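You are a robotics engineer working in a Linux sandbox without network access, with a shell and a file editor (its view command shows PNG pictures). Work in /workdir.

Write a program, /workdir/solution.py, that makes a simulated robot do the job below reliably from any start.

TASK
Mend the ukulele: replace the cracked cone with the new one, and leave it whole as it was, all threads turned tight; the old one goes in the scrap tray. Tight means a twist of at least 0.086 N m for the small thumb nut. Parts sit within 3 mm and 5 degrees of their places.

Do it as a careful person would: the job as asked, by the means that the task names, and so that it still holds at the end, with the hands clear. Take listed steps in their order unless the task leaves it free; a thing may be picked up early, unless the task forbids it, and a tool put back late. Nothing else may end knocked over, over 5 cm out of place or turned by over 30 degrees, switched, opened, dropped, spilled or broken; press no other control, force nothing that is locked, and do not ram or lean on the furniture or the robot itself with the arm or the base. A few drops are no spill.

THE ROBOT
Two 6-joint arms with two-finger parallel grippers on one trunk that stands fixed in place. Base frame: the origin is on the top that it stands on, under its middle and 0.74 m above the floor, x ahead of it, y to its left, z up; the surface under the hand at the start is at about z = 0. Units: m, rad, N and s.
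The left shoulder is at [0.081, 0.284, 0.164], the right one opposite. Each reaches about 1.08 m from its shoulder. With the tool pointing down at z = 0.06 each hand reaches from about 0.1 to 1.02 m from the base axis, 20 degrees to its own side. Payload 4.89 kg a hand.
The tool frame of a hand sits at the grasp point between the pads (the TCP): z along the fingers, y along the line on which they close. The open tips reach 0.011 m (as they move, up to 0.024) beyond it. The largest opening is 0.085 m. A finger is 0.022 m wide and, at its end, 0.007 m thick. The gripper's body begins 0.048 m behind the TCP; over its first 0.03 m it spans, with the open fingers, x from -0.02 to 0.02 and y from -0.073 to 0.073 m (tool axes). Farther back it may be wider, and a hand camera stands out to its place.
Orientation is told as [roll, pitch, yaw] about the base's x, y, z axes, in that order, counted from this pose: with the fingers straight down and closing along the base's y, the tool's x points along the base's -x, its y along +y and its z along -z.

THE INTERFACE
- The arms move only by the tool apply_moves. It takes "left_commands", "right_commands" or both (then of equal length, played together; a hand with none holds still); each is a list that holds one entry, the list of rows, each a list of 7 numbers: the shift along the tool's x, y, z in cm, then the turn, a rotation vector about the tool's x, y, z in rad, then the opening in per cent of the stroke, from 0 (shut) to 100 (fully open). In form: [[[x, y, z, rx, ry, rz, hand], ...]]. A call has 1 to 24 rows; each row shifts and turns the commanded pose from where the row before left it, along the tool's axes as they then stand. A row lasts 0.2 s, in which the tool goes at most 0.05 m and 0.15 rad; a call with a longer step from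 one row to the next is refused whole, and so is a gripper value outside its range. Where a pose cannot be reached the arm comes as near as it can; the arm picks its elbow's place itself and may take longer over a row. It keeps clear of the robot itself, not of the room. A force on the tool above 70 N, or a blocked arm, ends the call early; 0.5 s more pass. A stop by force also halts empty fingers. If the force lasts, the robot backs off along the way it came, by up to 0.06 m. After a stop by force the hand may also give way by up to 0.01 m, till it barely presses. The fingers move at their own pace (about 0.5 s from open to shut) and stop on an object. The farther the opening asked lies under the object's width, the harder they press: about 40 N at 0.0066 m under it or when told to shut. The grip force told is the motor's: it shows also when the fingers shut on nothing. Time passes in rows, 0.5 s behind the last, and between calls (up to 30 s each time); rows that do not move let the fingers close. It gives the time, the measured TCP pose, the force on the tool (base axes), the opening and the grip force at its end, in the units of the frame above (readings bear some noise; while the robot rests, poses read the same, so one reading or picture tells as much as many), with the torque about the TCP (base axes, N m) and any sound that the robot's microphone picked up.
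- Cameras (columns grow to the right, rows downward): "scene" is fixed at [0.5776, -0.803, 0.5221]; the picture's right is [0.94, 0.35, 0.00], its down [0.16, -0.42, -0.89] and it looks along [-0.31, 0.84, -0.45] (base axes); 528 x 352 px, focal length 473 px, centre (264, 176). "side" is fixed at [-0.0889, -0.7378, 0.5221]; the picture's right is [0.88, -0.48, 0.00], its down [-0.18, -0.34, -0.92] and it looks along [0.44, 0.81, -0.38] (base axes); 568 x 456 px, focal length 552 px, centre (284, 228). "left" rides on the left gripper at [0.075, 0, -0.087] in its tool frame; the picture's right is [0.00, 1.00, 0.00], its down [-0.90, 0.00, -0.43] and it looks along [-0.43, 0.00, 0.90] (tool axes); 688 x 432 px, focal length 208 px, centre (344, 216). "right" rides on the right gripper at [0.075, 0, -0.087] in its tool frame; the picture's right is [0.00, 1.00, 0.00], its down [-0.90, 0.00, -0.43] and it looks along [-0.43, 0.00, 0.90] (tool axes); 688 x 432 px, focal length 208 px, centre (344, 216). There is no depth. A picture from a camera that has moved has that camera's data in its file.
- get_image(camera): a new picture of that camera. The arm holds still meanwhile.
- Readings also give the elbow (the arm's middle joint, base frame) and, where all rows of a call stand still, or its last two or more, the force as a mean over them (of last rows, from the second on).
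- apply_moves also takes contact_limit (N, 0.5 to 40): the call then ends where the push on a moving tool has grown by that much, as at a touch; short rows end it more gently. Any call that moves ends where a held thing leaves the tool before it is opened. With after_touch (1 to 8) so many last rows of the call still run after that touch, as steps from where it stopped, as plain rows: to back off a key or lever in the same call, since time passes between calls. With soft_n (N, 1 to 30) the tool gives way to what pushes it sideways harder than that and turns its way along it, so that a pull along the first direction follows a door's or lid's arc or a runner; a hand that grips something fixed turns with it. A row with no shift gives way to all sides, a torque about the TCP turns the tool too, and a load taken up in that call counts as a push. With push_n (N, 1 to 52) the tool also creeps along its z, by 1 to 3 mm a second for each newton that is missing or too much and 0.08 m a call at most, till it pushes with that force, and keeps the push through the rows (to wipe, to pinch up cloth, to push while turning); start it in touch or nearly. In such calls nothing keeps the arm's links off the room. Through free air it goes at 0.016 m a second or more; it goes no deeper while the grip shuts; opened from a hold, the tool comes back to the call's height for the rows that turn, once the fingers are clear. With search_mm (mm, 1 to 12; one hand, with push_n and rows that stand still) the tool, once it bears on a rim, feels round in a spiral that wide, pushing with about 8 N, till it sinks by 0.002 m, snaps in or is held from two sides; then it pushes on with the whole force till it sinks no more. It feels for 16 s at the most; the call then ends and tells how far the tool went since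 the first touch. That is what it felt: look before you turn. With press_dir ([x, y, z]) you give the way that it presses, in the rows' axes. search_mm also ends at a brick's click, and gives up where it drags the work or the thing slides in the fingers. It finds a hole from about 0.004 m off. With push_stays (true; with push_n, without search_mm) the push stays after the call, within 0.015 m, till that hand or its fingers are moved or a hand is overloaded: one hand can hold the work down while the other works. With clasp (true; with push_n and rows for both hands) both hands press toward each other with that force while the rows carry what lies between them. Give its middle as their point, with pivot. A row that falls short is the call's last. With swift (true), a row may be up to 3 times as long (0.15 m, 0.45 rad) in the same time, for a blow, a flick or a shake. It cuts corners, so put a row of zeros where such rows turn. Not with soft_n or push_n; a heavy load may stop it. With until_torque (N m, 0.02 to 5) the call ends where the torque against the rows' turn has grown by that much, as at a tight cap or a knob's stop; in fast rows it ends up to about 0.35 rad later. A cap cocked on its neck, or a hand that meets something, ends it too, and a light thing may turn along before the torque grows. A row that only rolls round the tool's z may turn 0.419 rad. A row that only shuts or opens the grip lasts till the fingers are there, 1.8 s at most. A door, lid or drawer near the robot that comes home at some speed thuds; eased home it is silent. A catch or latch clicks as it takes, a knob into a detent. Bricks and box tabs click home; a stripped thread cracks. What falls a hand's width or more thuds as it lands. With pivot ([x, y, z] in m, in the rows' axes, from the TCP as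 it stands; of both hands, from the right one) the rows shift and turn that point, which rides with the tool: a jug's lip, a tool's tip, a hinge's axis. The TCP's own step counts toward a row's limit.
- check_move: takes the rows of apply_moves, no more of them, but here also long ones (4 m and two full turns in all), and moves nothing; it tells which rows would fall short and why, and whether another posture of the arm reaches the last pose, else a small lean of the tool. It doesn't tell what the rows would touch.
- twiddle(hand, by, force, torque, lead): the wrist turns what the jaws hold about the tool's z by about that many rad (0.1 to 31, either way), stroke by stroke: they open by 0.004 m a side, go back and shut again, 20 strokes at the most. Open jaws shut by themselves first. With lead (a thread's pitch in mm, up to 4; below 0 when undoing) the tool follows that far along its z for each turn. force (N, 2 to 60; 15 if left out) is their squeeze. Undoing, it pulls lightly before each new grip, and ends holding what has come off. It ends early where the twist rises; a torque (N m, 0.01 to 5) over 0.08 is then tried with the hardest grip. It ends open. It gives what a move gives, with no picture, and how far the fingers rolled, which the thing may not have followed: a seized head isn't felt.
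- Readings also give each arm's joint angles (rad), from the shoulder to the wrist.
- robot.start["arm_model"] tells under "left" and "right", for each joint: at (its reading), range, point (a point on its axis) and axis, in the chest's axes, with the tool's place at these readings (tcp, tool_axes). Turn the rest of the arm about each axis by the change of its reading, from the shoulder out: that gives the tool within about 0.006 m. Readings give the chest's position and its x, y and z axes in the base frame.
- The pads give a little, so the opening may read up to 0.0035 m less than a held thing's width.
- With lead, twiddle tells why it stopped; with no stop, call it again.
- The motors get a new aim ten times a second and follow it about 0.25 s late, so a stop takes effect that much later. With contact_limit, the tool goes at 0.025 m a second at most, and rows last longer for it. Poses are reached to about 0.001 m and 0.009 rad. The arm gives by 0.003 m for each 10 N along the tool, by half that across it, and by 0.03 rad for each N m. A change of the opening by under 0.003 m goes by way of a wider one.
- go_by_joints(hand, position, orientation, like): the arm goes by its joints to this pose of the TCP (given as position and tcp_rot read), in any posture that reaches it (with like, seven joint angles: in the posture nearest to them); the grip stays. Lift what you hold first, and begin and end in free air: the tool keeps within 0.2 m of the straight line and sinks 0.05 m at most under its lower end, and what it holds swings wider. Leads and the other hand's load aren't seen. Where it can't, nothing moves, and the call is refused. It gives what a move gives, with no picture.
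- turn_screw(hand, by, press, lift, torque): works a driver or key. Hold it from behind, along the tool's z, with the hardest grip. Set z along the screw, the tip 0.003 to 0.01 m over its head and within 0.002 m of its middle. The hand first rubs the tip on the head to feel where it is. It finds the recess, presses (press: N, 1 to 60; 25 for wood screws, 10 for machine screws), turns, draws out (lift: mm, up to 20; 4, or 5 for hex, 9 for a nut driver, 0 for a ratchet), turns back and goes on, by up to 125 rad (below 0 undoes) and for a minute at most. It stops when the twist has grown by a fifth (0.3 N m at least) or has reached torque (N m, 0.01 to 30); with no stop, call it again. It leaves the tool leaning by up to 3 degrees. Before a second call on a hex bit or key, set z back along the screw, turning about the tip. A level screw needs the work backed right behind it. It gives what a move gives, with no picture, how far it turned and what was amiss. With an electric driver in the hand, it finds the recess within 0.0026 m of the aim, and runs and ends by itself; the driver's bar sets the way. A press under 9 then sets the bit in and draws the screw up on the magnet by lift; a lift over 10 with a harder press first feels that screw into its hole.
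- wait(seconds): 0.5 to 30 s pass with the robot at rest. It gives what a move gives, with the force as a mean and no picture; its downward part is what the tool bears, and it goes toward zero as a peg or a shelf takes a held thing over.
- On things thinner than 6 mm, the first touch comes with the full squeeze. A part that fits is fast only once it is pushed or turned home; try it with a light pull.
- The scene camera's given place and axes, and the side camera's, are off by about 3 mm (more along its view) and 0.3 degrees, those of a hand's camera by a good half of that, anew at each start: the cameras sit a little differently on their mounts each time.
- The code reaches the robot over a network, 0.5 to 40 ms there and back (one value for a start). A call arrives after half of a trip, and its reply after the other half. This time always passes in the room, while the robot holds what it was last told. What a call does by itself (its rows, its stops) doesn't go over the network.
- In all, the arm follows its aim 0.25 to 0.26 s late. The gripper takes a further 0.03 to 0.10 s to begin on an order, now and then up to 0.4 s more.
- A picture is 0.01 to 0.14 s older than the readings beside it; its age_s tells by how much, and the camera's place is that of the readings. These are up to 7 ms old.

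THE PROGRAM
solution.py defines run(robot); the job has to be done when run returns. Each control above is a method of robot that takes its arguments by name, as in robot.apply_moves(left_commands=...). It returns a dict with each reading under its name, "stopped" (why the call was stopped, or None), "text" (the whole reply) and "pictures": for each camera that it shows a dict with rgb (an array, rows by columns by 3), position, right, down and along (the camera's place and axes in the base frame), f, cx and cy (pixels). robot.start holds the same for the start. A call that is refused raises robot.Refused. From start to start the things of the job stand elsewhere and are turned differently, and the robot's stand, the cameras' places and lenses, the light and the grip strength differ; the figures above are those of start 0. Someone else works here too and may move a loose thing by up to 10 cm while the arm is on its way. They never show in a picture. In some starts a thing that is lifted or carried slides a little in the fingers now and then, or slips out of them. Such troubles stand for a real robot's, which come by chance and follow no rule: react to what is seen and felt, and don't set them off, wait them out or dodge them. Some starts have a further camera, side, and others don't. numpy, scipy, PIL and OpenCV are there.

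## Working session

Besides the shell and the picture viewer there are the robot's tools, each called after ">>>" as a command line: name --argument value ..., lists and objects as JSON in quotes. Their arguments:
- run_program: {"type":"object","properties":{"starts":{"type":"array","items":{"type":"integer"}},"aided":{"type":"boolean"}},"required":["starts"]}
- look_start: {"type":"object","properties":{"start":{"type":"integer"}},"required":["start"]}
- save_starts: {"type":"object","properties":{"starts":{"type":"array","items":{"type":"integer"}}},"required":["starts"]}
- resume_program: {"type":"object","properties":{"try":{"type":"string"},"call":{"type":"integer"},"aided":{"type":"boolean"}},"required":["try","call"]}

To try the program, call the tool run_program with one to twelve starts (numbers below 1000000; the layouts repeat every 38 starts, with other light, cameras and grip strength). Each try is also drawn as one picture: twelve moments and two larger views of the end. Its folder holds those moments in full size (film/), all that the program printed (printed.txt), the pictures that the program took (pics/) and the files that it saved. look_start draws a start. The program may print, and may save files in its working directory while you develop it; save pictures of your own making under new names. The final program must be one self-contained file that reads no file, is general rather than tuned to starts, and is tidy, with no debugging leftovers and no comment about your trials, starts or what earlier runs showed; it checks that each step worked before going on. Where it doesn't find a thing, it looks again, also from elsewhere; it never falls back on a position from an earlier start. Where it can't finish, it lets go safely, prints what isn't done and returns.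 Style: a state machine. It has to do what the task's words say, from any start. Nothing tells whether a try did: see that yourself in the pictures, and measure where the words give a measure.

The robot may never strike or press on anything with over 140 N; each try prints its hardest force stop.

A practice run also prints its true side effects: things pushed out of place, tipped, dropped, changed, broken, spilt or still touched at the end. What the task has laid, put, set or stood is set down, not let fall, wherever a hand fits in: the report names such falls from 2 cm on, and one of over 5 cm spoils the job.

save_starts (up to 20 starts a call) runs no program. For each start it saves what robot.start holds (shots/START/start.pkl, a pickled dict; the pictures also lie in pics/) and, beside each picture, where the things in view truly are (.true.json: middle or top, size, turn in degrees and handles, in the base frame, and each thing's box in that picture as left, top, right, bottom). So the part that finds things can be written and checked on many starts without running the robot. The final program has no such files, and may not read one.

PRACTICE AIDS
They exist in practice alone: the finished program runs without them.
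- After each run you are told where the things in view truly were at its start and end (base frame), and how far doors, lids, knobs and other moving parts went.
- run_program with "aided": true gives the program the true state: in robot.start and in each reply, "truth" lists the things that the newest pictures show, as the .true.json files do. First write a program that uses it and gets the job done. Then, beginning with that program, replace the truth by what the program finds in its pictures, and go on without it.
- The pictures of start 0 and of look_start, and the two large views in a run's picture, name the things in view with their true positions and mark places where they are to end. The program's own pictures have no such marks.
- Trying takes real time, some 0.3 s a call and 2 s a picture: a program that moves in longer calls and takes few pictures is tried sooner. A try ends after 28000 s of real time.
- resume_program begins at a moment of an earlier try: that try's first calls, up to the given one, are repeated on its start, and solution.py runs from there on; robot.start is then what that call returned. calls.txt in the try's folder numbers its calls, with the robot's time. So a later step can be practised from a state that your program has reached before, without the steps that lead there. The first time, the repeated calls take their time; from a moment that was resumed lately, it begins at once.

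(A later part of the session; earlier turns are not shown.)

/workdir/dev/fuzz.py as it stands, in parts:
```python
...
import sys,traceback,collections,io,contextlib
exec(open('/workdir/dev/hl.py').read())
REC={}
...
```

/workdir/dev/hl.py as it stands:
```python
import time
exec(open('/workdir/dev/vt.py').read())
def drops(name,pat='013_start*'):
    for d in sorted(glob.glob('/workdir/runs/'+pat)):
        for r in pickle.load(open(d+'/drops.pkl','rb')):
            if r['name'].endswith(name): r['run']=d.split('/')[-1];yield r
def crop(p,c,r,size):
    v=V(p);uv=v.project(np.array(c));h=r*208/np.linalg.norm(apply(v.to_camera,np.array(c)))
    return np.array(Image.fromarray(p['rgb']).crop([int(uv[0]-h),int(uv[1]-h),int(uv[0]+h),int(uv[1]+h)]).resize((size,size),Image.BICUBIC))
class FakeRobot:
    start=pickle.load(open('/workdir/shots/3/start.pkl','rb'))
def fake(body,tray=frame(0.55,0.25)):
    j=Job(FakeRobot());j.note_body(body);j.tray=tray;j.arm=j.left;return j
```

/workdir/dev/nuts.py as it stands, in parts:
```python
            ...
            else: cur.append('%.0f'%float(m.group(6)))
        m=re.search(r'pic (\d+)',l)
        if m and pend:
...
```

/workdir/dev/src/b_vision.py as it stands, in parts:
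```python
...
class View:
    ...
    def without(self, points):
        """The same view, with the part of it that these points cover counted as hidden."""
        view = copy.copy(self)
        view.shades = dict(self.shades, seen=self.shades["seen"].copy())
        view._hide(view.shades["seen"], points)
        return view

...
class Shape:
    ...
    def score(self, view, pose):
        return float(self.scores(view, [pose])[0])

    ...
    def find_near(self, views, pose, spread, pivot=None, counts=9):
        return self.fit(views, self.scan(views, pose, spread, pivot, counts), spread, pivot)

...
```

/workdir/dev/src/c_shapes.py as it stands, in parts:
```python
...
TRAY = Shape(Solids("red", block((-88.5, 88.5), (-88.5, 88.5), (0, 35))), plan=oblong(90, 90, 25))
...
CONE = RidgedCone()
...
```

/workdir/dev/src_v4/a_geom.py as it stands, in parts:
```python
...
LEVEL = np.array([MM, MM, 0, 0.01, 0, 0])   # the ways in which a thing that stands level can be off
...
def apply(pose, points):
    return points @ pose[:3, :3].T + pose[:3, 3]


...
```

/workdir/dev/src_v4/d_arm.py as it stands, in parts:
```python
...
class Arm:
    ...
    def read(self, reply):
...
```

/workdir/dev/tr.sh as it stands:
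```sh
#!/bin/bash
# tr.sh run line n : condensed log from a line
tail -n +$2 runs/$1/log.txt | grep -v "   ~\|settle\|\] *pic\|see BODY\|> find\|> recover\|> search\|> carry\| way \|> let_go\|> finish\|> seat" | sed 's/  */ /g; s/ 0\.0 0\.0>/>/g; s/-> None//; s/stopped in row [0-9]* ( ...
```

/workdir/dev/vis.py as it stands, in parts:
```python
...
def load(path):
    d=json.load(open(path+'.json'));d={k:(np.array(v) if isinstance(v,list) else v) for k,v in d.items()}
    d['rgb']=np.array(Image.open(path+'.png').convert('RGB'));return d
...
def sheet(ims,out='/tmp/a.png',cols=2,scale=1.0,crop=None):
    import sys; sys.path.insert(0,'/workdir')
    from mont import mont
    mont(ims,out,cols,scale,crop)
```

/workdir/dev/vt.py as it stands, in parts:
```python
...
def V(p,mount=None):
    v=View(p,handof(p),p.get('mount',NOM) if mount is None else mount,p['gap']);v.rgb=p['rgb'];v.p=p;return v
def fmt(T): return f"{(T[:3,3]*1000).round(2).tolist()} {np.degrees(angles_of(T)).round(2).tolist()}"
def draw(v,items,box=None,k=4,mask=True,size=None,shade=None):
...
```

```bash
cd /workdir; dev/tr.sh 018_start49 395 14; grep -A3 "search new cone" runs/018_start49/log.txt | head; tail -30 runs/018_start49/log.txt | cut -c1-150 | head -14; tail -5 runs/018_start49/calls.txt | cut -c1-300; echo ---55; grep -n "not free" runs/018_start55/log.txt | head -2; dev/tr.sh 018_start55 300 22; echo; dev/tr.sh 018_start55 639 9
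```

```text
[993 c363] INJECT ('new cone', True) <219.8 54.7 83.7|90 -0.1 -0.0>
[995 c365] !! TROUBLE carry the part left the fingers (injected)
[996 c366] ===== rebuild 3
[1057 c399] resolve new cone (. . . .) [199.0, 73.0, 60.0] -> (<206.3 66.0 49.3|3 -31.5 -28.1> 0.7028) TRUE(200 72 f-20 y100 t42)
[1057 c399] find new cone  <206.3 66.0 49.3|3 -31.5 -28.1>TRUE(200 72 f-20 y100 t42)
[1057 c399] > pick new cone
[1057 c399] !! TROUBLE choose_grip the fingers have no room at the new cone
[1057 c399] ===== rebuild 4
[1072 c404] see BRIGHT_CONE <-19.1 -17.4 0.0|0> s0.32 TRUE(200 72 f-20 y100 t42)
[1072 c404] see BRIGHT_CONE <208.4 38.7 0.0|0> s0.24 TRUE(200 72 f-20 y100 t42)
[1075 c407] see BRIGHT_CONE <205.5 0.7 0.0|0> s0.36 TRUE(200 72 f-20 y100 t42)
[1075 c407] see BRIGHT_CONE <61.5 420.0 0.0|0> s0.48 TRUE(200 72 f-20 y100 t42)
[1075 c407] see BRIGHT_CONE <451.7 76.4 0.0|0> s0.21 TRUE(200 72 f-20 y100 t42)
[1078 c410] see BRIGHT_CONE <170.9 10.0 0.0|0> s0.16 TRUE(200 72 f-20 y100 t42)
[996 c366]  > search new cone
[1016 c377]   pic 60 <221.1 53.9 204.0|174 0.0 0.4>
[1020 c380]   pic 61 <219.3 54.3 203.0|-96 0.1 0.1>
[1024 c383]   pic 62 <220.2 54.6 203.7|-6 -0.1 -0.2>
[1100 c422] > recover
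[1101 c423] ===== rebuild 6
[1101 c423] > find new cone
[1103 c425]  !! TROUBLE find the right arm cannot get there
[1103 c425] > recover
[1104 c426] ===== rebuild 7
[1104 c426] > find new cone
[1106 c428]  !! TROUBLE find the right arm cannot get there
[1106 c428] > recover
[1106 c429] ===== rebuild 8
[1106 c429] > find new cone
[1108 c431]  !! TROUBLE find the right arm cannot get there
[1108 c431] > recover
[1109 c432] ===== rebuild 9
464 1118.2 s apply_moves
465 1119.0 s apply_moves
466 1119.9 s apply_moves
467 1124.4 s apply_moves
468 1125.1 s apply_moves
---55
294:[843 c259]  !! TROUBLE set_down the place for the cracked cone is not free
311:[849 c265]  !! TROUBLE set_down the place for the cracked cone is not free
[845 c262] see TRAY <466.8 221.5 0.0|27> s0.37 TRUE(502 238 f0 y27 t0)
[845 c262] > set_down <466.8 221.5 4.0|27>
[849 c265] feel_to <466.8 221.9 55.5|-0 0.2 -0.1> 3.0000 0.0030 -> True <466.8 221.8 76.5|0 0.2 -0.1> F[-0.2, 0.2, 0.4] gap40.3
[849 c265] lower <466.8 221.9 47.5|-0 0.2 -0.1> 0.0080 -> 0.0290 <0.2 -0.4 -43.5|-0 -0.2 0.1>
[849 c265] !! TROUBLE set_down the place for the cracked cone is not free
[849 c265] ===== scrap 4
[852 c268] see TRAY <467.4 221.3 0.0|27> s0.33 TRUE(502 238 f0 y27 t0)
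[852 c268] > set_down <467.4 221.3 4.0|27>
[856 c271] feel_to <467.4 221.8 55.5|-0 0.2 -0.1> 3.0000 0.0030 -> True <468.5 223.4 75.8|0 0.2 -0.1> F[-1.2, -0.5, 0.1] gap40.3
[856 c271] lower <467.4 221.8 47.5|-0 0.2 -0.1> 0.0080 -> 0.0283 <0.2 -0.4 -43.5|-0 -0.2 0.1>
[856 c271] !! TROUBLE set_down the place for the cracked cone is not free
[856 c271] ===== scrap 5
[859 c274] see TRAY <469.2 222.1 0.0|27> s0.35 TRUE(502 238 f0 y27 t0)
[859 c274] > set_down <469.2 222.1 4.0|27>
[864 c277] feel_to <469.1 222.6 55.5|-0 0.2 -0.1> 3.0000 0.0030 -> True <468.4 222.1 75.8|-0 -0.2 -0.2> F[-0.9, -0.3, -0.1] gap40.3
[864 c277] lower <469.1 222.6 47.5|-0 0.2 -0.1> 0.0080 -> 0.0283 <0.2 -0.4 -43.5|-0 -0.2 0.1>
[864 c277] !! TROUBLE set_down the place for the cracked cone is not free
[864 c277] ===== scrap 6
[867 c280] see TRAY <469.5 222.1 0.0|27> s0.32 TRUE(502 238 f0 y27 t0)
[867 c280] > set_down <469.5 222.1 4.0|27>
[872 c283] feel_to <469.5 222.5 55.5|-0 0.2 -0.1> 3.0000 0.0030 -> True <471.6 222.0 74.0|0 -0.2 -0.3> F[0.3, 0.4, 0.1] gap40.3
[872 c283] lower <469.5 222.5 47.5|-0 0.2 -0.1> 0.0080 -> 0.0265 <0.2 -0.4 -43.5|-0 -0.2 0.1>

[1221 c509] INJECT ('cover plate', True) <343.2 318.7 46.9|0 0.0 -0.0>
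[1223 c511] !! TROUBLE carry the part left the fingers (injected)
[1224 c512] ===== rebuild 2
[1253 c531] resolve cover plate (. . .) [344.0, 317.0, 26.0] -> (<343.7 317.7 21.6|1 -10.6 -9.2> 0.9391) TRUE(341 320 f-9 y0 t14)
[1253 c531] find cover plate  <343.7 317.7 21.6|1 -10.6 -9.2>TRUE(341 320 f-9 y0 t14)
[1253 c531] > pick cover plate
[1253 c531] !! TROUBLE choose_grip the fingers have no room at the cover plate
[1256 c532] ===== rebuild 3
[1286 c550] resolve cover plate (. . .) [344.0, 318.0, 27.0] -> (<343.6 317.7 21.5|1 -10.6 -9.2> 0.9395) TRUE(341 320 f-9 y0 t14)
```

View /workdir/runs/018_start49/film.png

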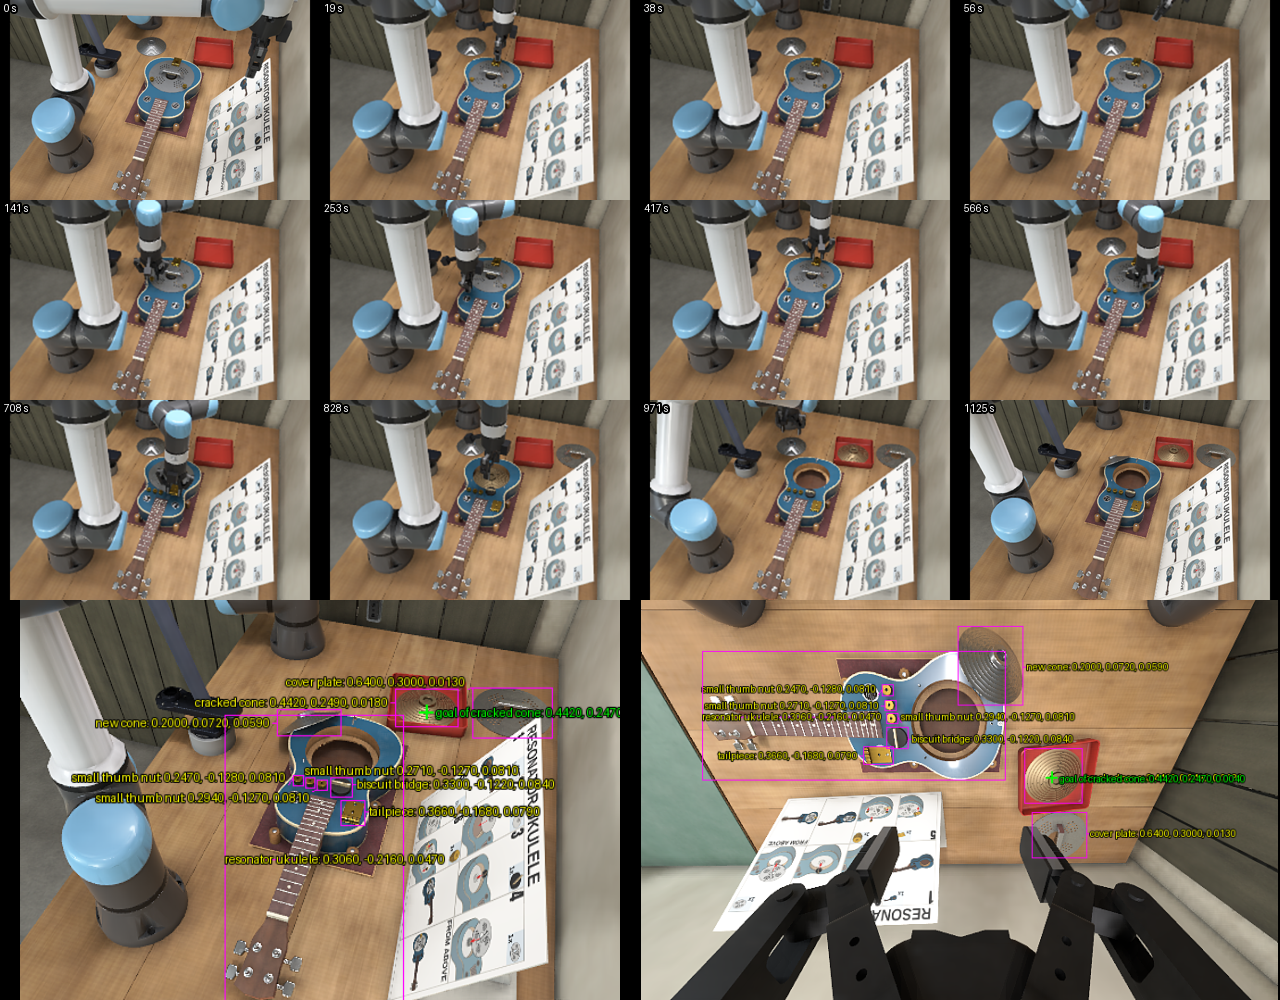

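```bash
cd /workdir; awk '{t=substr($1,2)+0; if(t>=1078&&t<=1102)print}' runs/018_start49/log.txt | cut -c1-160; grep -n "see TRAY" runs/018_start55/log.txt | head -5 | cut -c1-130;  grep -B1 "see TRAY" runs/018_start55/log.txt | grep pic | head -4; cat > /tmp/v2.py <<'E'
exec(open('/workdir/dev/hl.py').read())
import re
ims=[]
for d in ['018_start55','017_start3','017_start26','017_start34']:
    L=open(f'/workdir/runs/{d}/log.txt').read();k=L.index('= scrap');k2=L.index('see TRAY',k);n=int(re.findall(r'pic (\d+)',L[:k2])[-1])
    p=pickle.load(open(f'/workdir/runs/{d}/p{n:03d}.pkl','rb'));v=V(p);v=v.without(apply(v.hand@p['load'][1],CONE.points))
    T,s=TRAY.find_near([v],p['tray'],LEVEL*8);print(d,fmt(p['tray']),fmt(T),s,TRAY.score(v,p['tray']))
    ims.append(draw(v,[(TRAY,p['tray'])],box=[0,0,688,432],size=550))
sheet(ims,cols=2)
E
python /tmp/v2.py
```

```text
[1078 c410]  pic 70 <520.9 301.6 349.1|-0 25.2 0.0>
[1078 c410]    see BRIGHT_CONE <170.9 10.0 0.0|0 0.0 0.0> s0.16 TRUE(200 72 f-20 y100 t42)
[1078 c410]    see BRIGHT_CONE <60.6 420.1 0.0|0 0.0 0.0> s0.69 TRUE(200 72 f-20 y100 t42)
[1078 c410]    see BRIGHT_CONE <616.8 79.2 0.0|0 0.0 0.0> s0.01 TRUE(200 72 f-20 y100 t42)
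[1097 c419]  !! TROUBLE find the right arm cannot get there
[1097 c419] > recover
[1098 c420] ===== rebuild 5
[1098 c420] > find new cone
[1100 c422]  !! TROUBLE find the right arm cannot get there
[1100 c422] > recover
[1101 c423] ===== rebuild 6
[1101 c423] > find new cone
21:[51 c47]   see TRAY <473.8 222.6 0.0|28 0.0 0.0> s0.46 TRUE(502 238 f0 y27 t0)
285:[840 c256]   see TRAY <466.8 221.2 0.0|27 0.0 0.0> s0.39 TRUE(502 238 f0 y27 t0)
302:[845 c262]   see TRAY <466.8 221.5 0.0|27 0.0 0.0> s0.37 TRUE(502 238 f0 y27 t0)
319:[852 c268]   see TRAY <467.4 221.3 0.0|27 0.0 0.0> s0.33 TRUE(502 238 f0 y27 t0)
336:[859 c274]   see TRAY <469.2 222.1 0.0|27 0.0 0.0> s0.35 TRUE(502 238 f0 y27 t0)
[51 c47] pic 13 <381.0 19.4 350.1|0 25.3 0.2>
[840 c256] pic 39 <472.5 223.7 90.8|0 -0.4 0.2>
[845 c262] pic 40 <467.3 221.3 95.0|0 0.2 -0.1>
[852 c268] pic 41 <466.2 221.3 101.1|0 0.2 -0.1>
018_start55 [473.81, 222.59, 0.0] [27.67, 0.0, 0.0] [466.82, 221.23, 0.0] [26.76, 0.0, 0.0] 0.3945470154285431 0.16113874316215515
017_start3 [524.03, 207.69, 0.0] [84.4, 0.0, 0.0] [522.96, 207.17, 0.0] [84.35, 0.0, 0.0] 0.8307574987411499 0.4919103980064392
017_start26 [392.45, 265.61, 0.0] [55.07, 0.0, 0.0] [390.36, 265.77, 0.0] [55.38, 0.0, 0.0] 0.7744281888008118 0.2791458070278168
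017_start34 [587.4, 235.03, 0.0] [76.02, 0.0, 0.0] [587.9, 235.54, 0.0] [75.97, 0.0, 0.0] 0.9239094257354736 0.9375959634780884
```

View /tmp/a.png

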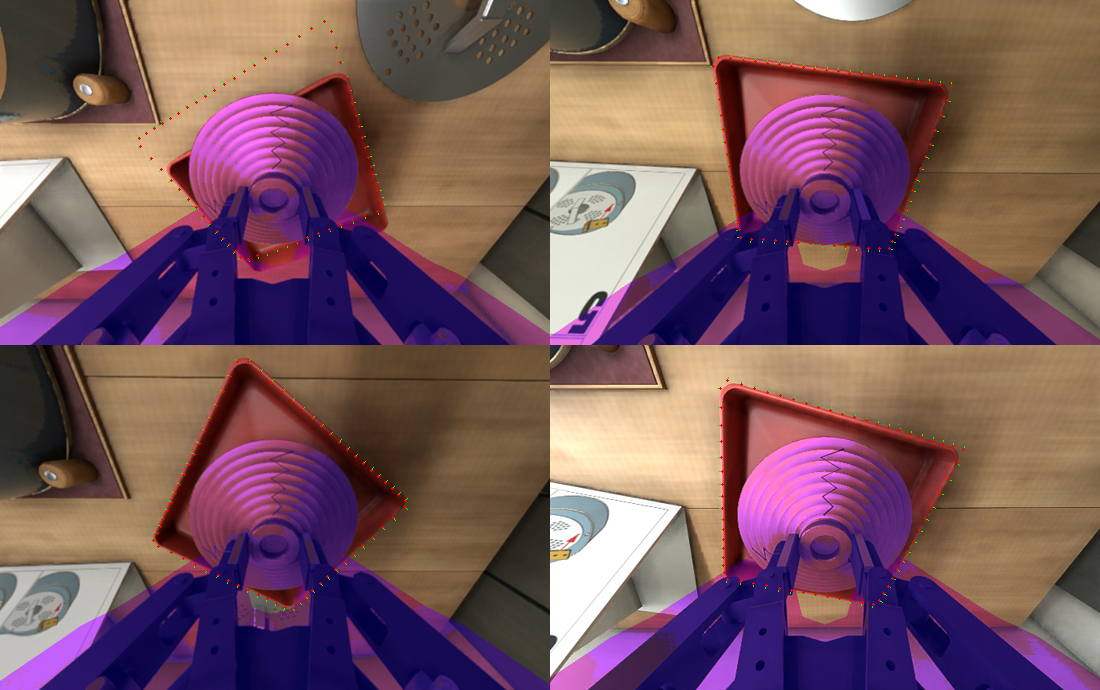

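```bash
cd /workdir; dev/tr.sh 018_start54 72 60 170 | grep -v "=====\|feel_to\|^\[[0-9 c]*\] take\|> pick\|> set_down\|> stand_up\|^\[[0-9 c]*\] find"; echo; dev/tr.sh 018_start52 715 70 170 | grep -v "=====\|> pick\|> set_down\|^\[[0-9 c]*\] find"
```

```text
[424 c80] INJECT ('tail nut', False) <301.2 63.4 95.1|108 -0.7 0.3>
[426 c82] !! TROUBLE carry the part left the fingers (injected)
[473 c110] resolve tail nut (. . . .) [275.0, 51.0, 83.0] -> (<274.3 51.5 89.5|-62 1.1 179.4> 0.8626) TRUE(274 52 f75 y-64 t180)
[473 c110] choose_grip tail nut -> (<268.5 51.8 104.0|-5 7.4 0.6> 0.0180 True) 
[495 c123] shut  <268.4 51.6 104.1|-4 7.4 0.4> F[0.4, 0.0, -0.4] gap18.4
[513 c129] lower <243.4 -173.9 102.5|0> 0.0080 -> -0.0012 <7.6 0.0 -13.6|-57 -3.4 -174.7>
[557 c157] resolve tail nut (. . . .) [252.0, -173.0, 82.0] -> (<251.7 -173.7 87.6|-17 1.3 -172.7> 0.8840) TRUE(252 -173 f73 y-44 t180)
[557 c157] choose_grip tail nut -> (<251.1 -174.1 101.4|-76 -2.0 2.7> 0.0180 True) 
[581 c170] shut  <251.3 -173.8 101.5|-76 -2.0 2.5> F[-0.7, 0.0, 0.1] gap18.0
[590 c176] lower <253.8 -173.9 103.0|0> 0.0080 -> -0.0011 <-0.8 0.0 -13.8|59 4.6 -172.4>
[634 c204] resolve tail nut (. . . .) [252.0, -174.0, 82.0] -> (<252.5 -174.2 87.7|67 -4.5 -177.4> 0.8705) TRUE(253 -174 f73 y32 t180)
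[634 c204] choose_grip tail nut -> (<252.4 -175.1 103.2|110 -26.0 -1.3> 0.0180 True) 
[649 c209] shut  <252.3 -174.9 102.8|110 -26.0 -1.1> F[0.0, 0.2, -0.3] gap17.3
[665 c223] lower <260.6 -173.9 104.6|0> 0.0080 -> -0.0007 <-6.1 0.0 -14.3|-45 15.2 165.4>
[709 c251] resolve tail nut (. . . .) [248.0, -173.0, 82.0] -> (<247.4 -173.9 87.7|2 -2.9 -172.0> 0.8592) TRUE(248 -174 f73 y-77 t180)
[709 c251] choose_grip tail nut -> (<248.1 -171.3 101.0|74 2.8 -0.3> 0.0180 True) 
[727 c261] shut  <247.7 -171.0 101.3|74 2.8 0.1> F[-0.1, -0.5, 0.4] gap17.8
[740 c272] lower <252.4 -173.9 102.9|0> 0.0080 -> -0.0013 <-2.0 0.0 -13.5|-73 -3.4 -169.2>
[783 c300] resolve tail nut (. . . .) [251.0, -174.0, 83.0] -> (<250.7 -174.3 87.8|-144 4.9 174.9> 0.8658) TRUE(251 -174 f73 y-151 t180)
[783 c300] choose_grip tail nut -> (<250.5 -175.6 101.4|78 7.5 0.6> 0.0180 True) 

[1410 c634] INJECT ('far nut', True) <369.9 -67.8 89.6|-0 0.0 -0.0>
[1412 c636] !! TROUBLE feel_to the part left the fingers (injected)
[1455 c663] resolve far nut (. . . .) [370.0, -77.0, 84.0] -> (<370.3 -77.3 75.0|-58> 0.9195) TRUE(370 -76 f74 y7 t11)
[1455 c663] choose_grip far nut -> (<370.3 -77.3 102.3|0> 0.0180 False) 
[1467 c667] see NUT <369.4 -76.9 75.0|-58> s0.85 TRUE(370 -76 f74 y7 t11)
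[1470 c669] feel_to <369.4 -76.9 102.3|-0> 4.0000 0.0020 -> False <369.2 -75.9 102.2|0 0.1 0.1> F[-0.8, -0.2, 0.0] gap29.9
[1477 c678] shut  <369.6 -75.2 102.3|0 0.0 0.3> F[-0.9, 3.5, 0.9] gap17.6
[1477 c679] see NUT <371.7 -75.1 75.0|-58> s0.92 TRUE(370 -75 f77 y12 t1)
[1477 c679] take far nut <2.1 -0.0 -27.3|-59 -0.2 -0.1> 0.0180  <2.1 -0.0 -27.3|-0 -0.0 -0.3>
[1481 c684] feel_to <369.4 -69.5 112.3|0 0.0 0.3> 3.0000 0.0030 -> False <368.8 -68.8 112.0|0> F[0.0, -1.0, -0.7] gap17.6
[1491 c695] feel_to <369.4 -69.5 98.3|0 0.0 0.3> -> True <368.9 -70.7 107.1|-0 -0.2 0.4> F[0.5, 0.3, 0.8] gap17.6
[1491 c695] lower <369.4 -69.5 106.3|0 0.0 0.3> 0.0060 -> 0.0008 <2.1 -0.0 -27.3|-0 -0.0 -0.3>
[1491 c695] seat -> True 
[1498 c703] STOP the jaws are shut, and hold nothing
[1498 c703] twiddle 6.2832 15 0.2000 -> (the jaws are shut, and hold nothing 0.0000) <368.8 -70.8 105.8|-0 -0.2 0.4> F[0.4, 0.4, 1.2] gap0.1
[1498 c703] !! TROUBLE screw Trouble('the far nut is not on its stud')
[1543 c731] resolve far nut (. . . .) [341.0, -46.0, 84.0] -> (<348.8 -42.5 83.7|113 -0.8 -89.7> 0.7896) TRUE(342 -46 f71 y-157 t90)
[1592 c757] resolve far nut (. . . .) [341.0, -46.0, 84.0] -> (<348.7 -42.6 83.5|113 31.6 -89.4> 0.7843) TRUE(342 -46 f71 y-157 t90)
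[1592 c757] choose_grip far nut -> (<343.6 -49.1 103.8|-67 0.0 -0.6> 0.0150 True) 
[1611 c762] feel_to <343.6 -49.1 103.8|-67 0.0 -0.6> 4.0000 0.0020 -> False <344.5 -49.7 103.9|-67 0.0 -0.6> F[-0.9, -0.6, 0.5] gap26.8
[1615 c768] shut  <343.7 -49.0 103.8|-67 0.2 -0.6> F[-0.5, -0.5, 0.9] gap14.7
[1615 c768] take far nut <-4.0 7.5 -20.2|180 31.6 -90.0> 0.0150  <-4.0 7.5 -20.2|180 31.6 -90.0>
[1615 c768] > stand_up
[1625 c772] feel_to <256.6 -172.7 110.2|0> 3.0000 0.0030 -> False <257.2 -172.3 110.7|0 0.0 0.1> F[-0.2, 0.2, -0.2] gap14.7
[1635 c783] feel_to <256.6 -172.7 94.2|0> -> True <256.5 -173.0 101.8|0 0.3 0.2> F[-0.2, 0.9, 0.9] gap14.7
[1635 c783] lower <256.6 -172.7 102.2|0> 0.0080 -> -0.0004 <-4.0 7.5 -20.2|180 31.6 -90.0>
[1679 c811] resolve far nut (. . . .) [253.0, -174.0, 83.0] -> (<253.3 -163.8 80.1|-27 72.2 64.8> 0.7576) TRUE(253 -173 f70 y-90 t90)
[1679 c811] choose_grip far nut -> (<252.8 -182.8 102.2|87 -21.5 1.1> 0.0180 True) 
[1690 c813] !! TROUBLE pick the left arm cannot get there
[1722 c834] resolve far nut (. . . .) [252.0, -173.0, 81.0] -> (<252.4 -164.5 81.5|3 -40.0 89.9> 0.7729) TRUE(253 -173 f70 y-90 t90)
[1722 c834] choose_grip far nut -> (<253.4 -181.7 102.2|93 -20.9 0.6> 0.0180 True) 
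[1735 c836] !! TROUBLE pick the left arm cannot get there
[1760 c854] resolve far nut (. . . .) [247.0, -135.0, 96.0] -> (<246.8 -133.1 99.6|-96 16.4 -179.2> 0.5364) TRUE(247 -129 f73 y3 t0)
[1760 c854] choose_grip far nut -> (<250.4 -132.5 107.4|39 10.6 11.8> 0.0180 True) 
[1776 c859] feel_to <250.4 -132.5 107.4|39 10.6 11.8> 4.0000 0.0020 -> False <250.7 -133.1 107.7|39 10.4 11.9> F[0.1, -1.0, 0.4] gap30.0
[1780 c864] shut  <250.6 -132.1 107.5|39 10.5 11.3> F[0.7, 0.2, 1.0] gap18.2
[1780 c864] take far nut <-1.7 -0.0 -8.4|-130 14.8 -162.9> 0.0180  <-1.7 -0.0 -8.4|-130 14.8 -162.9>
[1780 c864] > stand_up
[1784 c866] > stand_up
[1786 c868] > stand_up
[1790 c871] feel_to <251.4 -172.6 106.7|0> 3.0000 0.0030 -> True <252.0 -172.4 116.5|0 0.1 -0.0> F[0.6, 0.4, 0.4] gap18.2
[1790 c871] lower <251.4 -172.6 98.7|0> 0.0080 -> 0.0178 <-1.7 -0.0 -8.4|-130 14.8 -162.9>
[1790 c871] !! TROUBLE set_down the place for the far nut is not free
[1790 c871] > stand_up
[1795 c874] feel_to <251.4 -172.6 106.7|0> 3.0000 0.0030 -> True <252.5 -172.1 116.5|-0 0.1 0.0> F[0.1, -0.1, 0.7] gap18.2
[1795 c874] lower <251.4 -172.6 98.7|0> 0.0080 -> 0.0178 <-1.7 -0.0 -8.4|-130 14.8 -162.9>
[1795 c874] !! TROUBLE set_down the place for the far nut is not free
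```

```bash
cd /workdir; awk '{t=substr($1,2)+0; if(t>=1679&&t<=1761)print}' runs/018_start52/log.txt | cut -c1-120 | grep -v "> \|====" | head -24; echo; dev/tr.sh 018_start56 584 12 170 | grep -v "=====\|> pick\|> set_down\|^\[[0-9 c]*\] find"; echo ...; dev/tr.sh 018_start56 767 90 170 | grep -v "=====\|> pick\|> set_down\|^\[[0-9 c]*\] find\|False <\|> stand"
```

```text
[1679 c811]   pic 144 <252.4 -173.1 139.3|83 0.0 0.0>
[1690 c813]  !! TROUBLE pick the left arm cannot get there
[1696 c818]   pic 145 <253.5 -163.7 202.5|-7 0.1 0.3>
[1700 c821]   pic 146 <252.8 -163.7 203.3|83 0.2 -0.0>
[1711 c825]   pic 147 <251.6 -173.2 136.3|174 -0.3 -0.1>
[1715 c828]   pic 148 <251.9 -172.8 137.6|-96 0.1 0.1>
[1719 c831]   pic 149 <251.4 -173.0 136.8|-7 0.1 -0.3>
[1722 c834]   pic 150 <251.2 -172.5 136.8|83 0.1 -0.2>
[1735 c836]  !! TROUBLE pick the left arm cannot get there
[1739 c841]   pic 151 <252.9 -164.4 202.6|84 -0.1 0.3>
[1749 c845]   pic 152 <247.0 -135.2 151.4|174 0.2 0.2>
[1753 c848]   pic 153 <247.0 -136.0 150.9|-97 0.0 -0.3>
[1756 c851]   pic 154 <246.9 -135.7 152.2|-6 0.2 0.1>
[1760 c854]   pic 155 <248.0 -135.5 151.5|83 0.0 -0.1>

[1286 c543] INJECT ('tailpiece', True) <356.0 114.6 96.4|1 0.0 -0.1>
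[1288 c545] !! TROUBLE carry the part left the fingers (injected)
[1329 c572] resolve tailpiece (. . . .) [357.0, 111.0, 85.0] -> (<356.6 111.5 83.7|-0 -0.3 22.4> 0.6688) TRUE(357 110 f75 y-1 t21)
[1329 c572] choose_grip tailpiece -> (<356.3 88.8 99.5|-90 22.4 0.3> 0.0340 False) 
[1347 c578] feel_to <356.3 88.8 99.5|-90 22.4 0.3> 4.0000 0.0020 -> False <356.5 90.5 101.8|-91 22.5 0.0> F[0.6, -0.9, -0.1] gap46.3
[1352 c583] shut  <356.7 88.7 100.6|-90 22.5 -0.1> F[-0.2, 0.8, 3.2] gap33.9
[1352 c583] take tailpiece <-15.0 0.0 -23.3|90> 0.0340  <-15.0 0.0 -23.3|90>
[1396 c611] resolve tailpiece (. . . .) [352.0, 112.0, 86.0] -> (<349.5 112.4 84.1|-3 -1.3 23.3> 0.6528) TRUE(349 111 f75 y-3 t21)
...
[1709 c721] INJECT ('tail nut', True) <287.2 28.4 99.8|-0>
[1711 c723] !! TROUBLE carry the part left the fingers (injected)
[1755 c750] resolve tail nut (. . . .) [414.0, -15.0, 94.0] -> (<423.5 -19.0 101.3|131 -13.4 -174.3> 0.5313) TRUE(420 -17 f75 y-33 t0)
[1755 c750] choose_grip tail nut -> (<416.2 -17.4 110.4|-16 -0.3 2.7> 0.0180 True) 
[1773 c757] shut  <416.4 -16.9 109.9|-16 -0.2 2.7> F[0.3, 0.1, 0.6] gap17.6
[1773 c757] take tail nut <7.5 0.0 -9.2|146 -12.1 -171.9> 0.0180  <7.5 0.0 -9.2|146 -12.1 -171.9>
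[1824 c789] resolve tail nut (. . . .) [296.0, 27.0, 83.0] -> (<297.5 27.4 73.0|170> 0.6847) TRUE(297 27 f75 y3 t0)
[1824 c789] choose_grip tail nut -> (<297.5 27.4 105.0|-0> 0.0180 False) 
[1836 c794] see NUT <298.6 27.7 73.0|170> s0.92 TRUE(297 27 f75 y3 t0)
[1843 c800] shut  <298.4 29.1 104.8|0 0.2 0.5> F[0.6, 3.7, -0.1] gap17.9
[1843 c801] see NUT <298.9 29.3 73.0|170> s0.84 TRUE(297 29 f75 y4 t2)
[1843 c801] take tail nut <0.7 -0.1 -31.8|170 0.3 0.5> 0.0180  <0.7 -0.1 -31.8|-0 -0.2 -0.5>
[1862 c814] feel_to <352.5 114.8 105.8|0 0.2 0.5> -> True <352.7 114.4 114.0|0 0.2 0.3> F[-0.8, -0.5, 0.0] gap17.9
[1862 c814] lower <352.5 114.8 113.8|0 0.2 0.5> 0.0060 -> 0.0002 <0.7 -0.1 -31.8|-0 -0.2 -0.5>
[1862 c814] seat -> True 
[1866 c817] STOP the jaws are shut, and hold nothing
[1866 c817] twiddle 6.2832 15 0.2000 -> (the jaws are shut, and hold nothing 0.0000) <352.7 114.4 115.0|0 0.2 0.3> F[-0.4, -0.5, 0.3] gap0.0
[1866 c817] !! TROUBLE screw Trouble('the tail nut is not on its stud')
[1911 c845] resolve tail nut (. . . .) [323.0, 104.0, 83.0] -> (<321.4 104.9 89.1|-125 0.8 179.3> 0.8121) TRUE(321 105 f75 y41 t180)
[1961 c871] resolve tail nut (. . . .) [346.0, 123.0, 87.0] -> (<340.2 120.2 95.2|54 -65.2 132.6> 0.3025) TRUE(321 105 f75 y41 t180)
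[1987 c884] resolve tail nut (. . . .) [323.0, 104.0, 83.0] -> (<321.3 104.9 89.2|102 -0.7 179.0> 0.7999) TRUE(321 105 f75 y41 t180)
[1987 c884] choose_grip tail nut -> (<317.0 101.8 102.4|-144 -7.8 -0.3> 0.0180 True) 
[2010 c893] shut  <316.8 102.3 102.5|-144 -7.7 -0.3> F[-0.2, -0.7, 0.4] gap17.8
[2010 c893] take tail nut <-7.1 0.0 -12.3|-114 -3.7 171.8> 0.0180  <-7.1 0.0 -12.3|-114 -3.7 171.8>
[2035 c905] feel_to <313.1 -124.2 93.6|0> -> True <313.4 -124.4 100.7|-0> F[0.7, 0.8, 0.8] gap17.8
[2035 c905] lower <313.1 -124.2 101.6|0> 0.0080 -> -0.0009 <-7.1 0.0 -12.3|-114 -3.7 171.8>
[2079 c933] resolve tail nut (. . . .) [307.0, -124.0, 83.0] -> (<304.9 -124.6 87.3|173 -0.1 172.0> 0.8413) TRUE(305 -124 f73 y-174 t180)
[2079 c933] choose_grip tail nut -> (<305.3 -115.0 100.8|-93 -0.7 0.5> 0.0180 True) 
[2100 c944] shut  <304.9 -115.0 100.6|-94 -0.4 0.4> F[0.0, -0.2, 0.0] gap17.3
[2100 c944] take tail nut <9.5 0.0 -13.6|-94 -0.6 171.3> 0.0180  <9.5 0.0 -13.6|-94 -0.6 171.3>
[2112 c949] feel_to <296.5 -124.2 94.8|0> -> True <296.7 -123.4 100.8|-0 0.4 -0.2> F[-0.5, -0.1, 0.5] gap17.3
[2112 c949] lower <296.5 -124.2 102.8|0> 0.0080 -> -0.0020 <9.5 0.0 -13.6|-94 -0.6 171.3>
[2157 c977] resolve tail nut (. . . .) [308.0, -124.0, 83.0] -> (<306.0 -123.9 87.7|126 -5.6 175.8> 0.8415) TRUE(306 -124 f73 y-79 t180)
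[2157 c977] choose_grip tail nut -> (<306.0 -123.7 101.5|87 -6.4 0.3> 0.0180 True) 
[2172 c983] shut  <306.1 -123.7 100.6|87 -6.8 -0.1> F[-0.6, 0.6, -0.3] gap17.4
[2172 c983] take tail nut <-1.8 0.0 -13.7|39 -0.5 179.6> 0.0180  <-1.8 0.0 -13.7|39 -0.5 179.6>
[2187 c993] feel_to <306.5 -124.2 93.8|0> -> True <305.4 -123.9 101.2|0 0.2 0.0> F[-0.1, 0.1, -0.4] gap17.4
[2187 c993] lower <306.5 -124.2 101.8|0> 0.0080 -> -0.0006 <-1.8 0.0 -13.7|39 -0.5 179.6>
[2231 c1021] resolve tail nut (. . . .) [303.0, -123.0, 81.0] -> (<302.3 -124.3 87.6|176 2.3 172.2> 0.8420) TRUE(302 -124 f73 y-166 t180)
[2231 c1021] choose_grip tail nut -> (<306.1 -119.3 101.2|57 -1.4 1.9> 0.0180 True) 
```

```bash
cd /workdir; dev/tr.sh 018_start58 151 24 170 | grep -v "=====\|> pick\|> set_down\|^\[[0-9 c]*\] find"; echo; dev/tr.sh 018_start59 456 20 170 | grep -v "=====\|> pick\|> set_down\|^\[[0-9 c]*\] find"; echo;  dev/tr.sh 018_start61 599 60 170 | grep -v "=====\|> pick\|> set_down\|^\[[0-9 c]*\] find\|False <\|> stand"
```

```text
[686 c142] INJECT ('tailpiece', False) <348.2 -66.7 101.6|-0 0.1 0.1>
[688 c144] !! TROUBLE carry the part left the fingers (injected)
[728 c171] resolve tailpiece (. . . .) [348.0, -67.0, 85.0] -> (<348.3 -67.0 75.0|2> 0.9342) TRUE(348 -67 f75 y2 t0)
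[728 c171] choose_grip tailpiece -> (<349.0 -90.8 101.1|-88 -0.8 0.0> 0.0340 True) 
[748 c175] feel_to <349.0 -90.8 101.1|-88 -0.8 0.0> 4.0000 0.0020 -> False <349.5 -90.2 101.2|-88 -0.7 -0.1> F[-0.9, 0.3, -0.4] gap46.5
[751 c178] shut  <348.7 -90.6 101.3|-88 -0.7 -0.1> F[-0.8, 0.4, 2.9] gap34.0
[751 c178] take tailpiece <-24.2 0.0 -25.7|90 0.0 0.8> 0.0340  <-24.2 0.0 -25.7|90 0.0 0.8>
[751 c178] > stand_up
[756 c180] STOP the held thing left the tool
[756 c180] !! TROUBLE carry the part left the fingers
[796 c207] resolve tailpiece (. . . .) [321.0, -117.0, 84.0] -> (<321.7 -118.1 75.0|-7> 0.8582) TRUE(322 -118 f73 y-7 t3)
[796 c207] !! TROUBLE choose_grip the fingers have no room at the tailpiece
[810 c211] see TAILPIECE <321.1 -117.9 75.0|-9> s0.84 TRUE(322 -118 f73 y-7 t3)
[810 c211] choose_grip tailpiece -> (<321.8 -112.9 99.3|81 -20.1 -0.0> 0.0340 True) 

[1159 c463] INJECT ('biscuit bridge', True) <361.2 -0.7 80.1|-179 0.1 0.1>
[1161 c465] !! TROUBLE carry the part left the fingers (injected)
[1206 c492] resolve biscuit bridge (. . . .) [370.0, -21.0, 66.0] -> (<368.8 -17.8 53.7|3 5.4 18.6> 0.9081) TRUE(370 -21 f46 y1 t18)
[1206 c492] choose_grip biscuit bridge -> (<357.4 -31.3 93.4|-177 -5.1 -18.6> 0.0040 True) 
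[1228 c497] feel_to <357.4 -31.3 93.4|-177 -5.1 -18.6> 4.0000 0.0020 -> True <358.0 -33.9 97.0|-177 -5.0 -18.3> F[0.2, -0.3, -0.6] gap16.2
[1228 c497] !! TROUBLE pick the fingers did not get round the biscuit bridge
[1270 c526] resolve biscuit bridge (. . . .) [369.0, -22.0, 70.0] -> (<368.8 -17.9 53.5|3 5.3 18.6> 0.8957) TRUE(370 -21 f45 y1 t18)
[1270 c526] choose_grip biscuit bridge -> (<354.8 -31.3 92.6|-177 -4.3 -18.6> 0.0040 True) 
[1295 c534] feel_to <354.8 -31.3 92.6|-177 -4.3 -18.6> 4.0000 0.0020 -> True <354.5 -34.3 96.9|-177 -4.4 -18.4> F[-0.2, -0.2, -0.3] gap16.5
[1295 c534] !! TROUBLE pick the fingers did not get round the biscuit bridge
[1337 c563] resolve biscuit bridge (. . . .) [370.0, -23.0, 68.0] -> (<368.7 -18.1 53.6|-177 -5.9 -18.3> 0.8805) TRUE(370 -21 f45 y1 t18)

[1232 c529] INJECT ('far nut', True) <311.3 -24.0 91.7|0 0.0 -0.1>
[1234 c531] !! TROUBLE carry the part left the fingers (injected)
[1277 c558] resolve far nut (. . . .) [311.0, -24.0, 85.0] -> (<312.9 -23.7 74.0|47 -3.9 -5.2> 0.7827) TRUE(312 -24 f75 y6 t0)
[1277 c558] choose_grip far nut -> (<309.9 -23.3 101.1|-0 -6.4 -0.7> 0.0180 False) 
[1295 c565] shut  <310.2 -23.4 100.3|-0 -6.3 -1.0> F[0.1, 0.3, 0.8] gap17.9
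[1295 c565] take far nut <0.0 -0.0 -27.3|47> 0.0180  <0.0 -0.0 -27.3|0>
[1309 c581] feel_to <320.6 -18.7 98.3|-0 0.0 -0.0> -> True <320.8 -19.2 107.2|0 -0.3 -0.1> F[0.9, 0.0, 1.2] gap17.7
[1309 c581] lower <320.6 -18.7 106.3|-0 0.0 -0.0> 0.0060 -> 0.0009 <0.0 -0.0 -27.3|0>
[1309 c581] seat -> True 
[1314 c585] STOP the jaws are shut, and hold nothing
[1314 c585] twiddle 6.2832 15 0.2000 -> (the jaws are shut, and hold nothing 0.0000) <321.4 -18.6 106.5|0 -0.3 -0.1> F[0.0, -0.4, 0.3] gap0.1
[1314 c585] !! TROUBLE screw Trouble('the far nut is not on its stud')
[1358 c613] resolve far nut (. . . .) [222.0, -75.0, 93.0] -> (<221.1 -75.1 101.5|51 5.5 -178.2> 0.4956) TRUE(220 -75 f73 y2 t0)
[1408 c639] resolve far nut (. . . .) [198.0, -75.0, 93.0] -> (<198.7 -78.7 101.2|50 -2.1 -169.7> 0.5910) TRUE(197 -77 f73 y-175 t0)
[1408 c639] choose_grip far nut -> (<192.4 -76.9 109.7|-24 -7.2 5.1> 0.0180 True) 
[1431 c651] shut  <192.7 -76.9 111.0|-24 -7.4 4.9> F[-0.2, 0.0, 3.2] gap0.0
[1431 c651] !! TROUBLE pick the fingers missed the far nut
[1476 c679] resolve far nut (. . . .) [208.0, -58.0, 83.0] -> (<208.4 -58.9 73.0|134> 0.8319) TRUE(208 -59 f73 y-139 t0)
[1476 c679] choose_grip far nut -> (<208.4 -56.5 103.3|88 -10.7 0.0> 0.0180 True) 
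[1492 c684] shut  <208.8 -56.4 103.5|88 -10.6 0.3> F[-0.3, 0.0, -0.1] gap17.7
[1492 c684] take far nut <-7.9 0.0 -29.3|46 7.5 7.7> 0.0180  <-7.9 0.0 -29.3|46 7.5 7.7>
[1506 c696] feel_to <204.1 -122.1 95.3|0 -10.7 0.0> -> True <203.5 -121.8 103.7|0 -10.7 0.1> F[0.2, 0.4, 0.0] gap17.7
[1506 c696] lower <204.1 -122.1 103.3|0 -10.7 0.0> 0.0080 -> 0.0004 <-7.9 0.0 -29.3|46 7.5 7.7>
[1511 c702] see NUT <201.1 -121.8 73.0|46> s0.92 TRUE(201 -122 f73 y133 t0)
[1511 c702] choose_grip far nut -> (<201.1 -121.8 100.3|-0> 0.0180 False) 
[1514 c705] see NUT <200.9 -122.3 73.0|46> s0.89 TRUE(201 -122 f73 y133 t0)
[1518 c709] shut  <200.8 -122.4 99.7|0 -0.1 0.0> F[-0.5, -1.2, 0.4] gap17.5
[1518 c710] see NUT <201.3 -122.4 73.0|46> s0.78 TRUE(201 -122 f73 y133 t0)
[1518 c710] take far nut <0.5 -0.0 -26.7|45 0.1 0.1> 0.0180  <0.5 -0.0 -26.7|-0 0.1 -0.0>
[1538 c726] feel_to <320.0 -18.5 97.7|0 -0.1 -0.0> -> True <320.3 -17.9 105.9|-0 -0.1 0.0> F[0.8, -1.1, -3.8] gap17.5
[1538 c726] lower <320.0 -18.5 105.7|0 -0.1 -0.0> 0.0060 -> 0.0002 <0.5 -0.0 -26.7|-0 0.1 -0.0>
[1538 c726] seat -> True 
[1564 c738] twiddle 6.2832 15 0.2000 -> ( 6.2830) <320.2 -18.2 106.1|-180 -0.1 0.0> F[0.1, -0.3, -0.2] gap27.4
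[1591 c740] twiddle 6.2832 15 0.2000 -> ( 6.2830) <321.2 -18.0 103.9|-180 -0.3 -0.1> F[-0.2, 0.2, 0.9] gap26.5
[1616 c741] twiddle 6.2832 15 0.2000 -> ( 6.2830) <321.1 -17.7 102.8|-180 -0.1 -0.3> F[1.0, 0.4, -0.4] gap26.5
[1650 c752] twiddle 6.2832 15 0.2000 -> ( 6.2830) <321.1 -17.7 103.8|-180 0.3 -0.1> F[0.0, 0.0, 0.1] gap26.3
[1675 c753] twiddle 6.2832 15 0.2000 -> ( 6.2830) <321.0 -17.6 104.0|-180 0.3 0.1> F[0.3, -0.2, 0.2] gap26.3
[1708 c764] twiddle 6.2832 15 0.2000 -> ( 6.2830) <321.1 -17.7 101.9|180 0.1 0.1> F[0.5, 0.5, 0.5] gap26.3
[1729 c765] STOP the twist at the wrist rose to the torque asked for
```

```bash
cd /workdir; ls dev dev/src runs | head -100; wc -l dev/src/*.py
```

```text
dev:
base.py
e1.py
e2.py
e3.py
e4.py
e5.py
e6.py
ed.py
fuzz.py
hl.py
hook.py
inject.py
lay.py
lg.sh
mk.sh
nuts.py
res.py
slides.py
src
src_v1
src_v2
src_v3
src_v4
tr.sh
vis.py
vt.py

dev/src:
a_geom.py
b_vision.py
c_shapes.py
d_arm.py
e_parts.py
f_bench.py
g_hands.py
h_job.py

runs:
003_start0
004_start0
005_start22
005_start24
005_start26
005_start3
006_start0
006_start1
006_start14
007_start0
008_start13
008_start19
008_start22
008_start24
008_start25
008_start26
008_start27
008_start29
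008_start3
008_start37
009_start0
009_start14
009_start22
009_start24
009_start25
009_start3
010_start24
010_start3
011_start0
011_start1
011_start10
011_start2
011_start4
011_start5
011_start6
011_start7
011_start8
011_start9
012_start0
013_start0
013_start1
013_start10
013_start11
013_start2
013_start4
013_start5
013_start7
014_start0
014_start1
015_start13
015_start19
015_start2
015_start22
015_start25
015_start26
015_start27
015_start3
015_start5
015_start6
015_start8
015_start9
   87 dev/src/a_geom.py
  376 dev/src/b_vision.py
  150 dev/src/c_shapes.py
  208 dev/src/d_arm.py
  126 dev/src/e_parts.py
  336 dev/src/f_bench.py
  223 dev/src/g_hands.py
  207 dev/src/h_job.py
 1713 total
```

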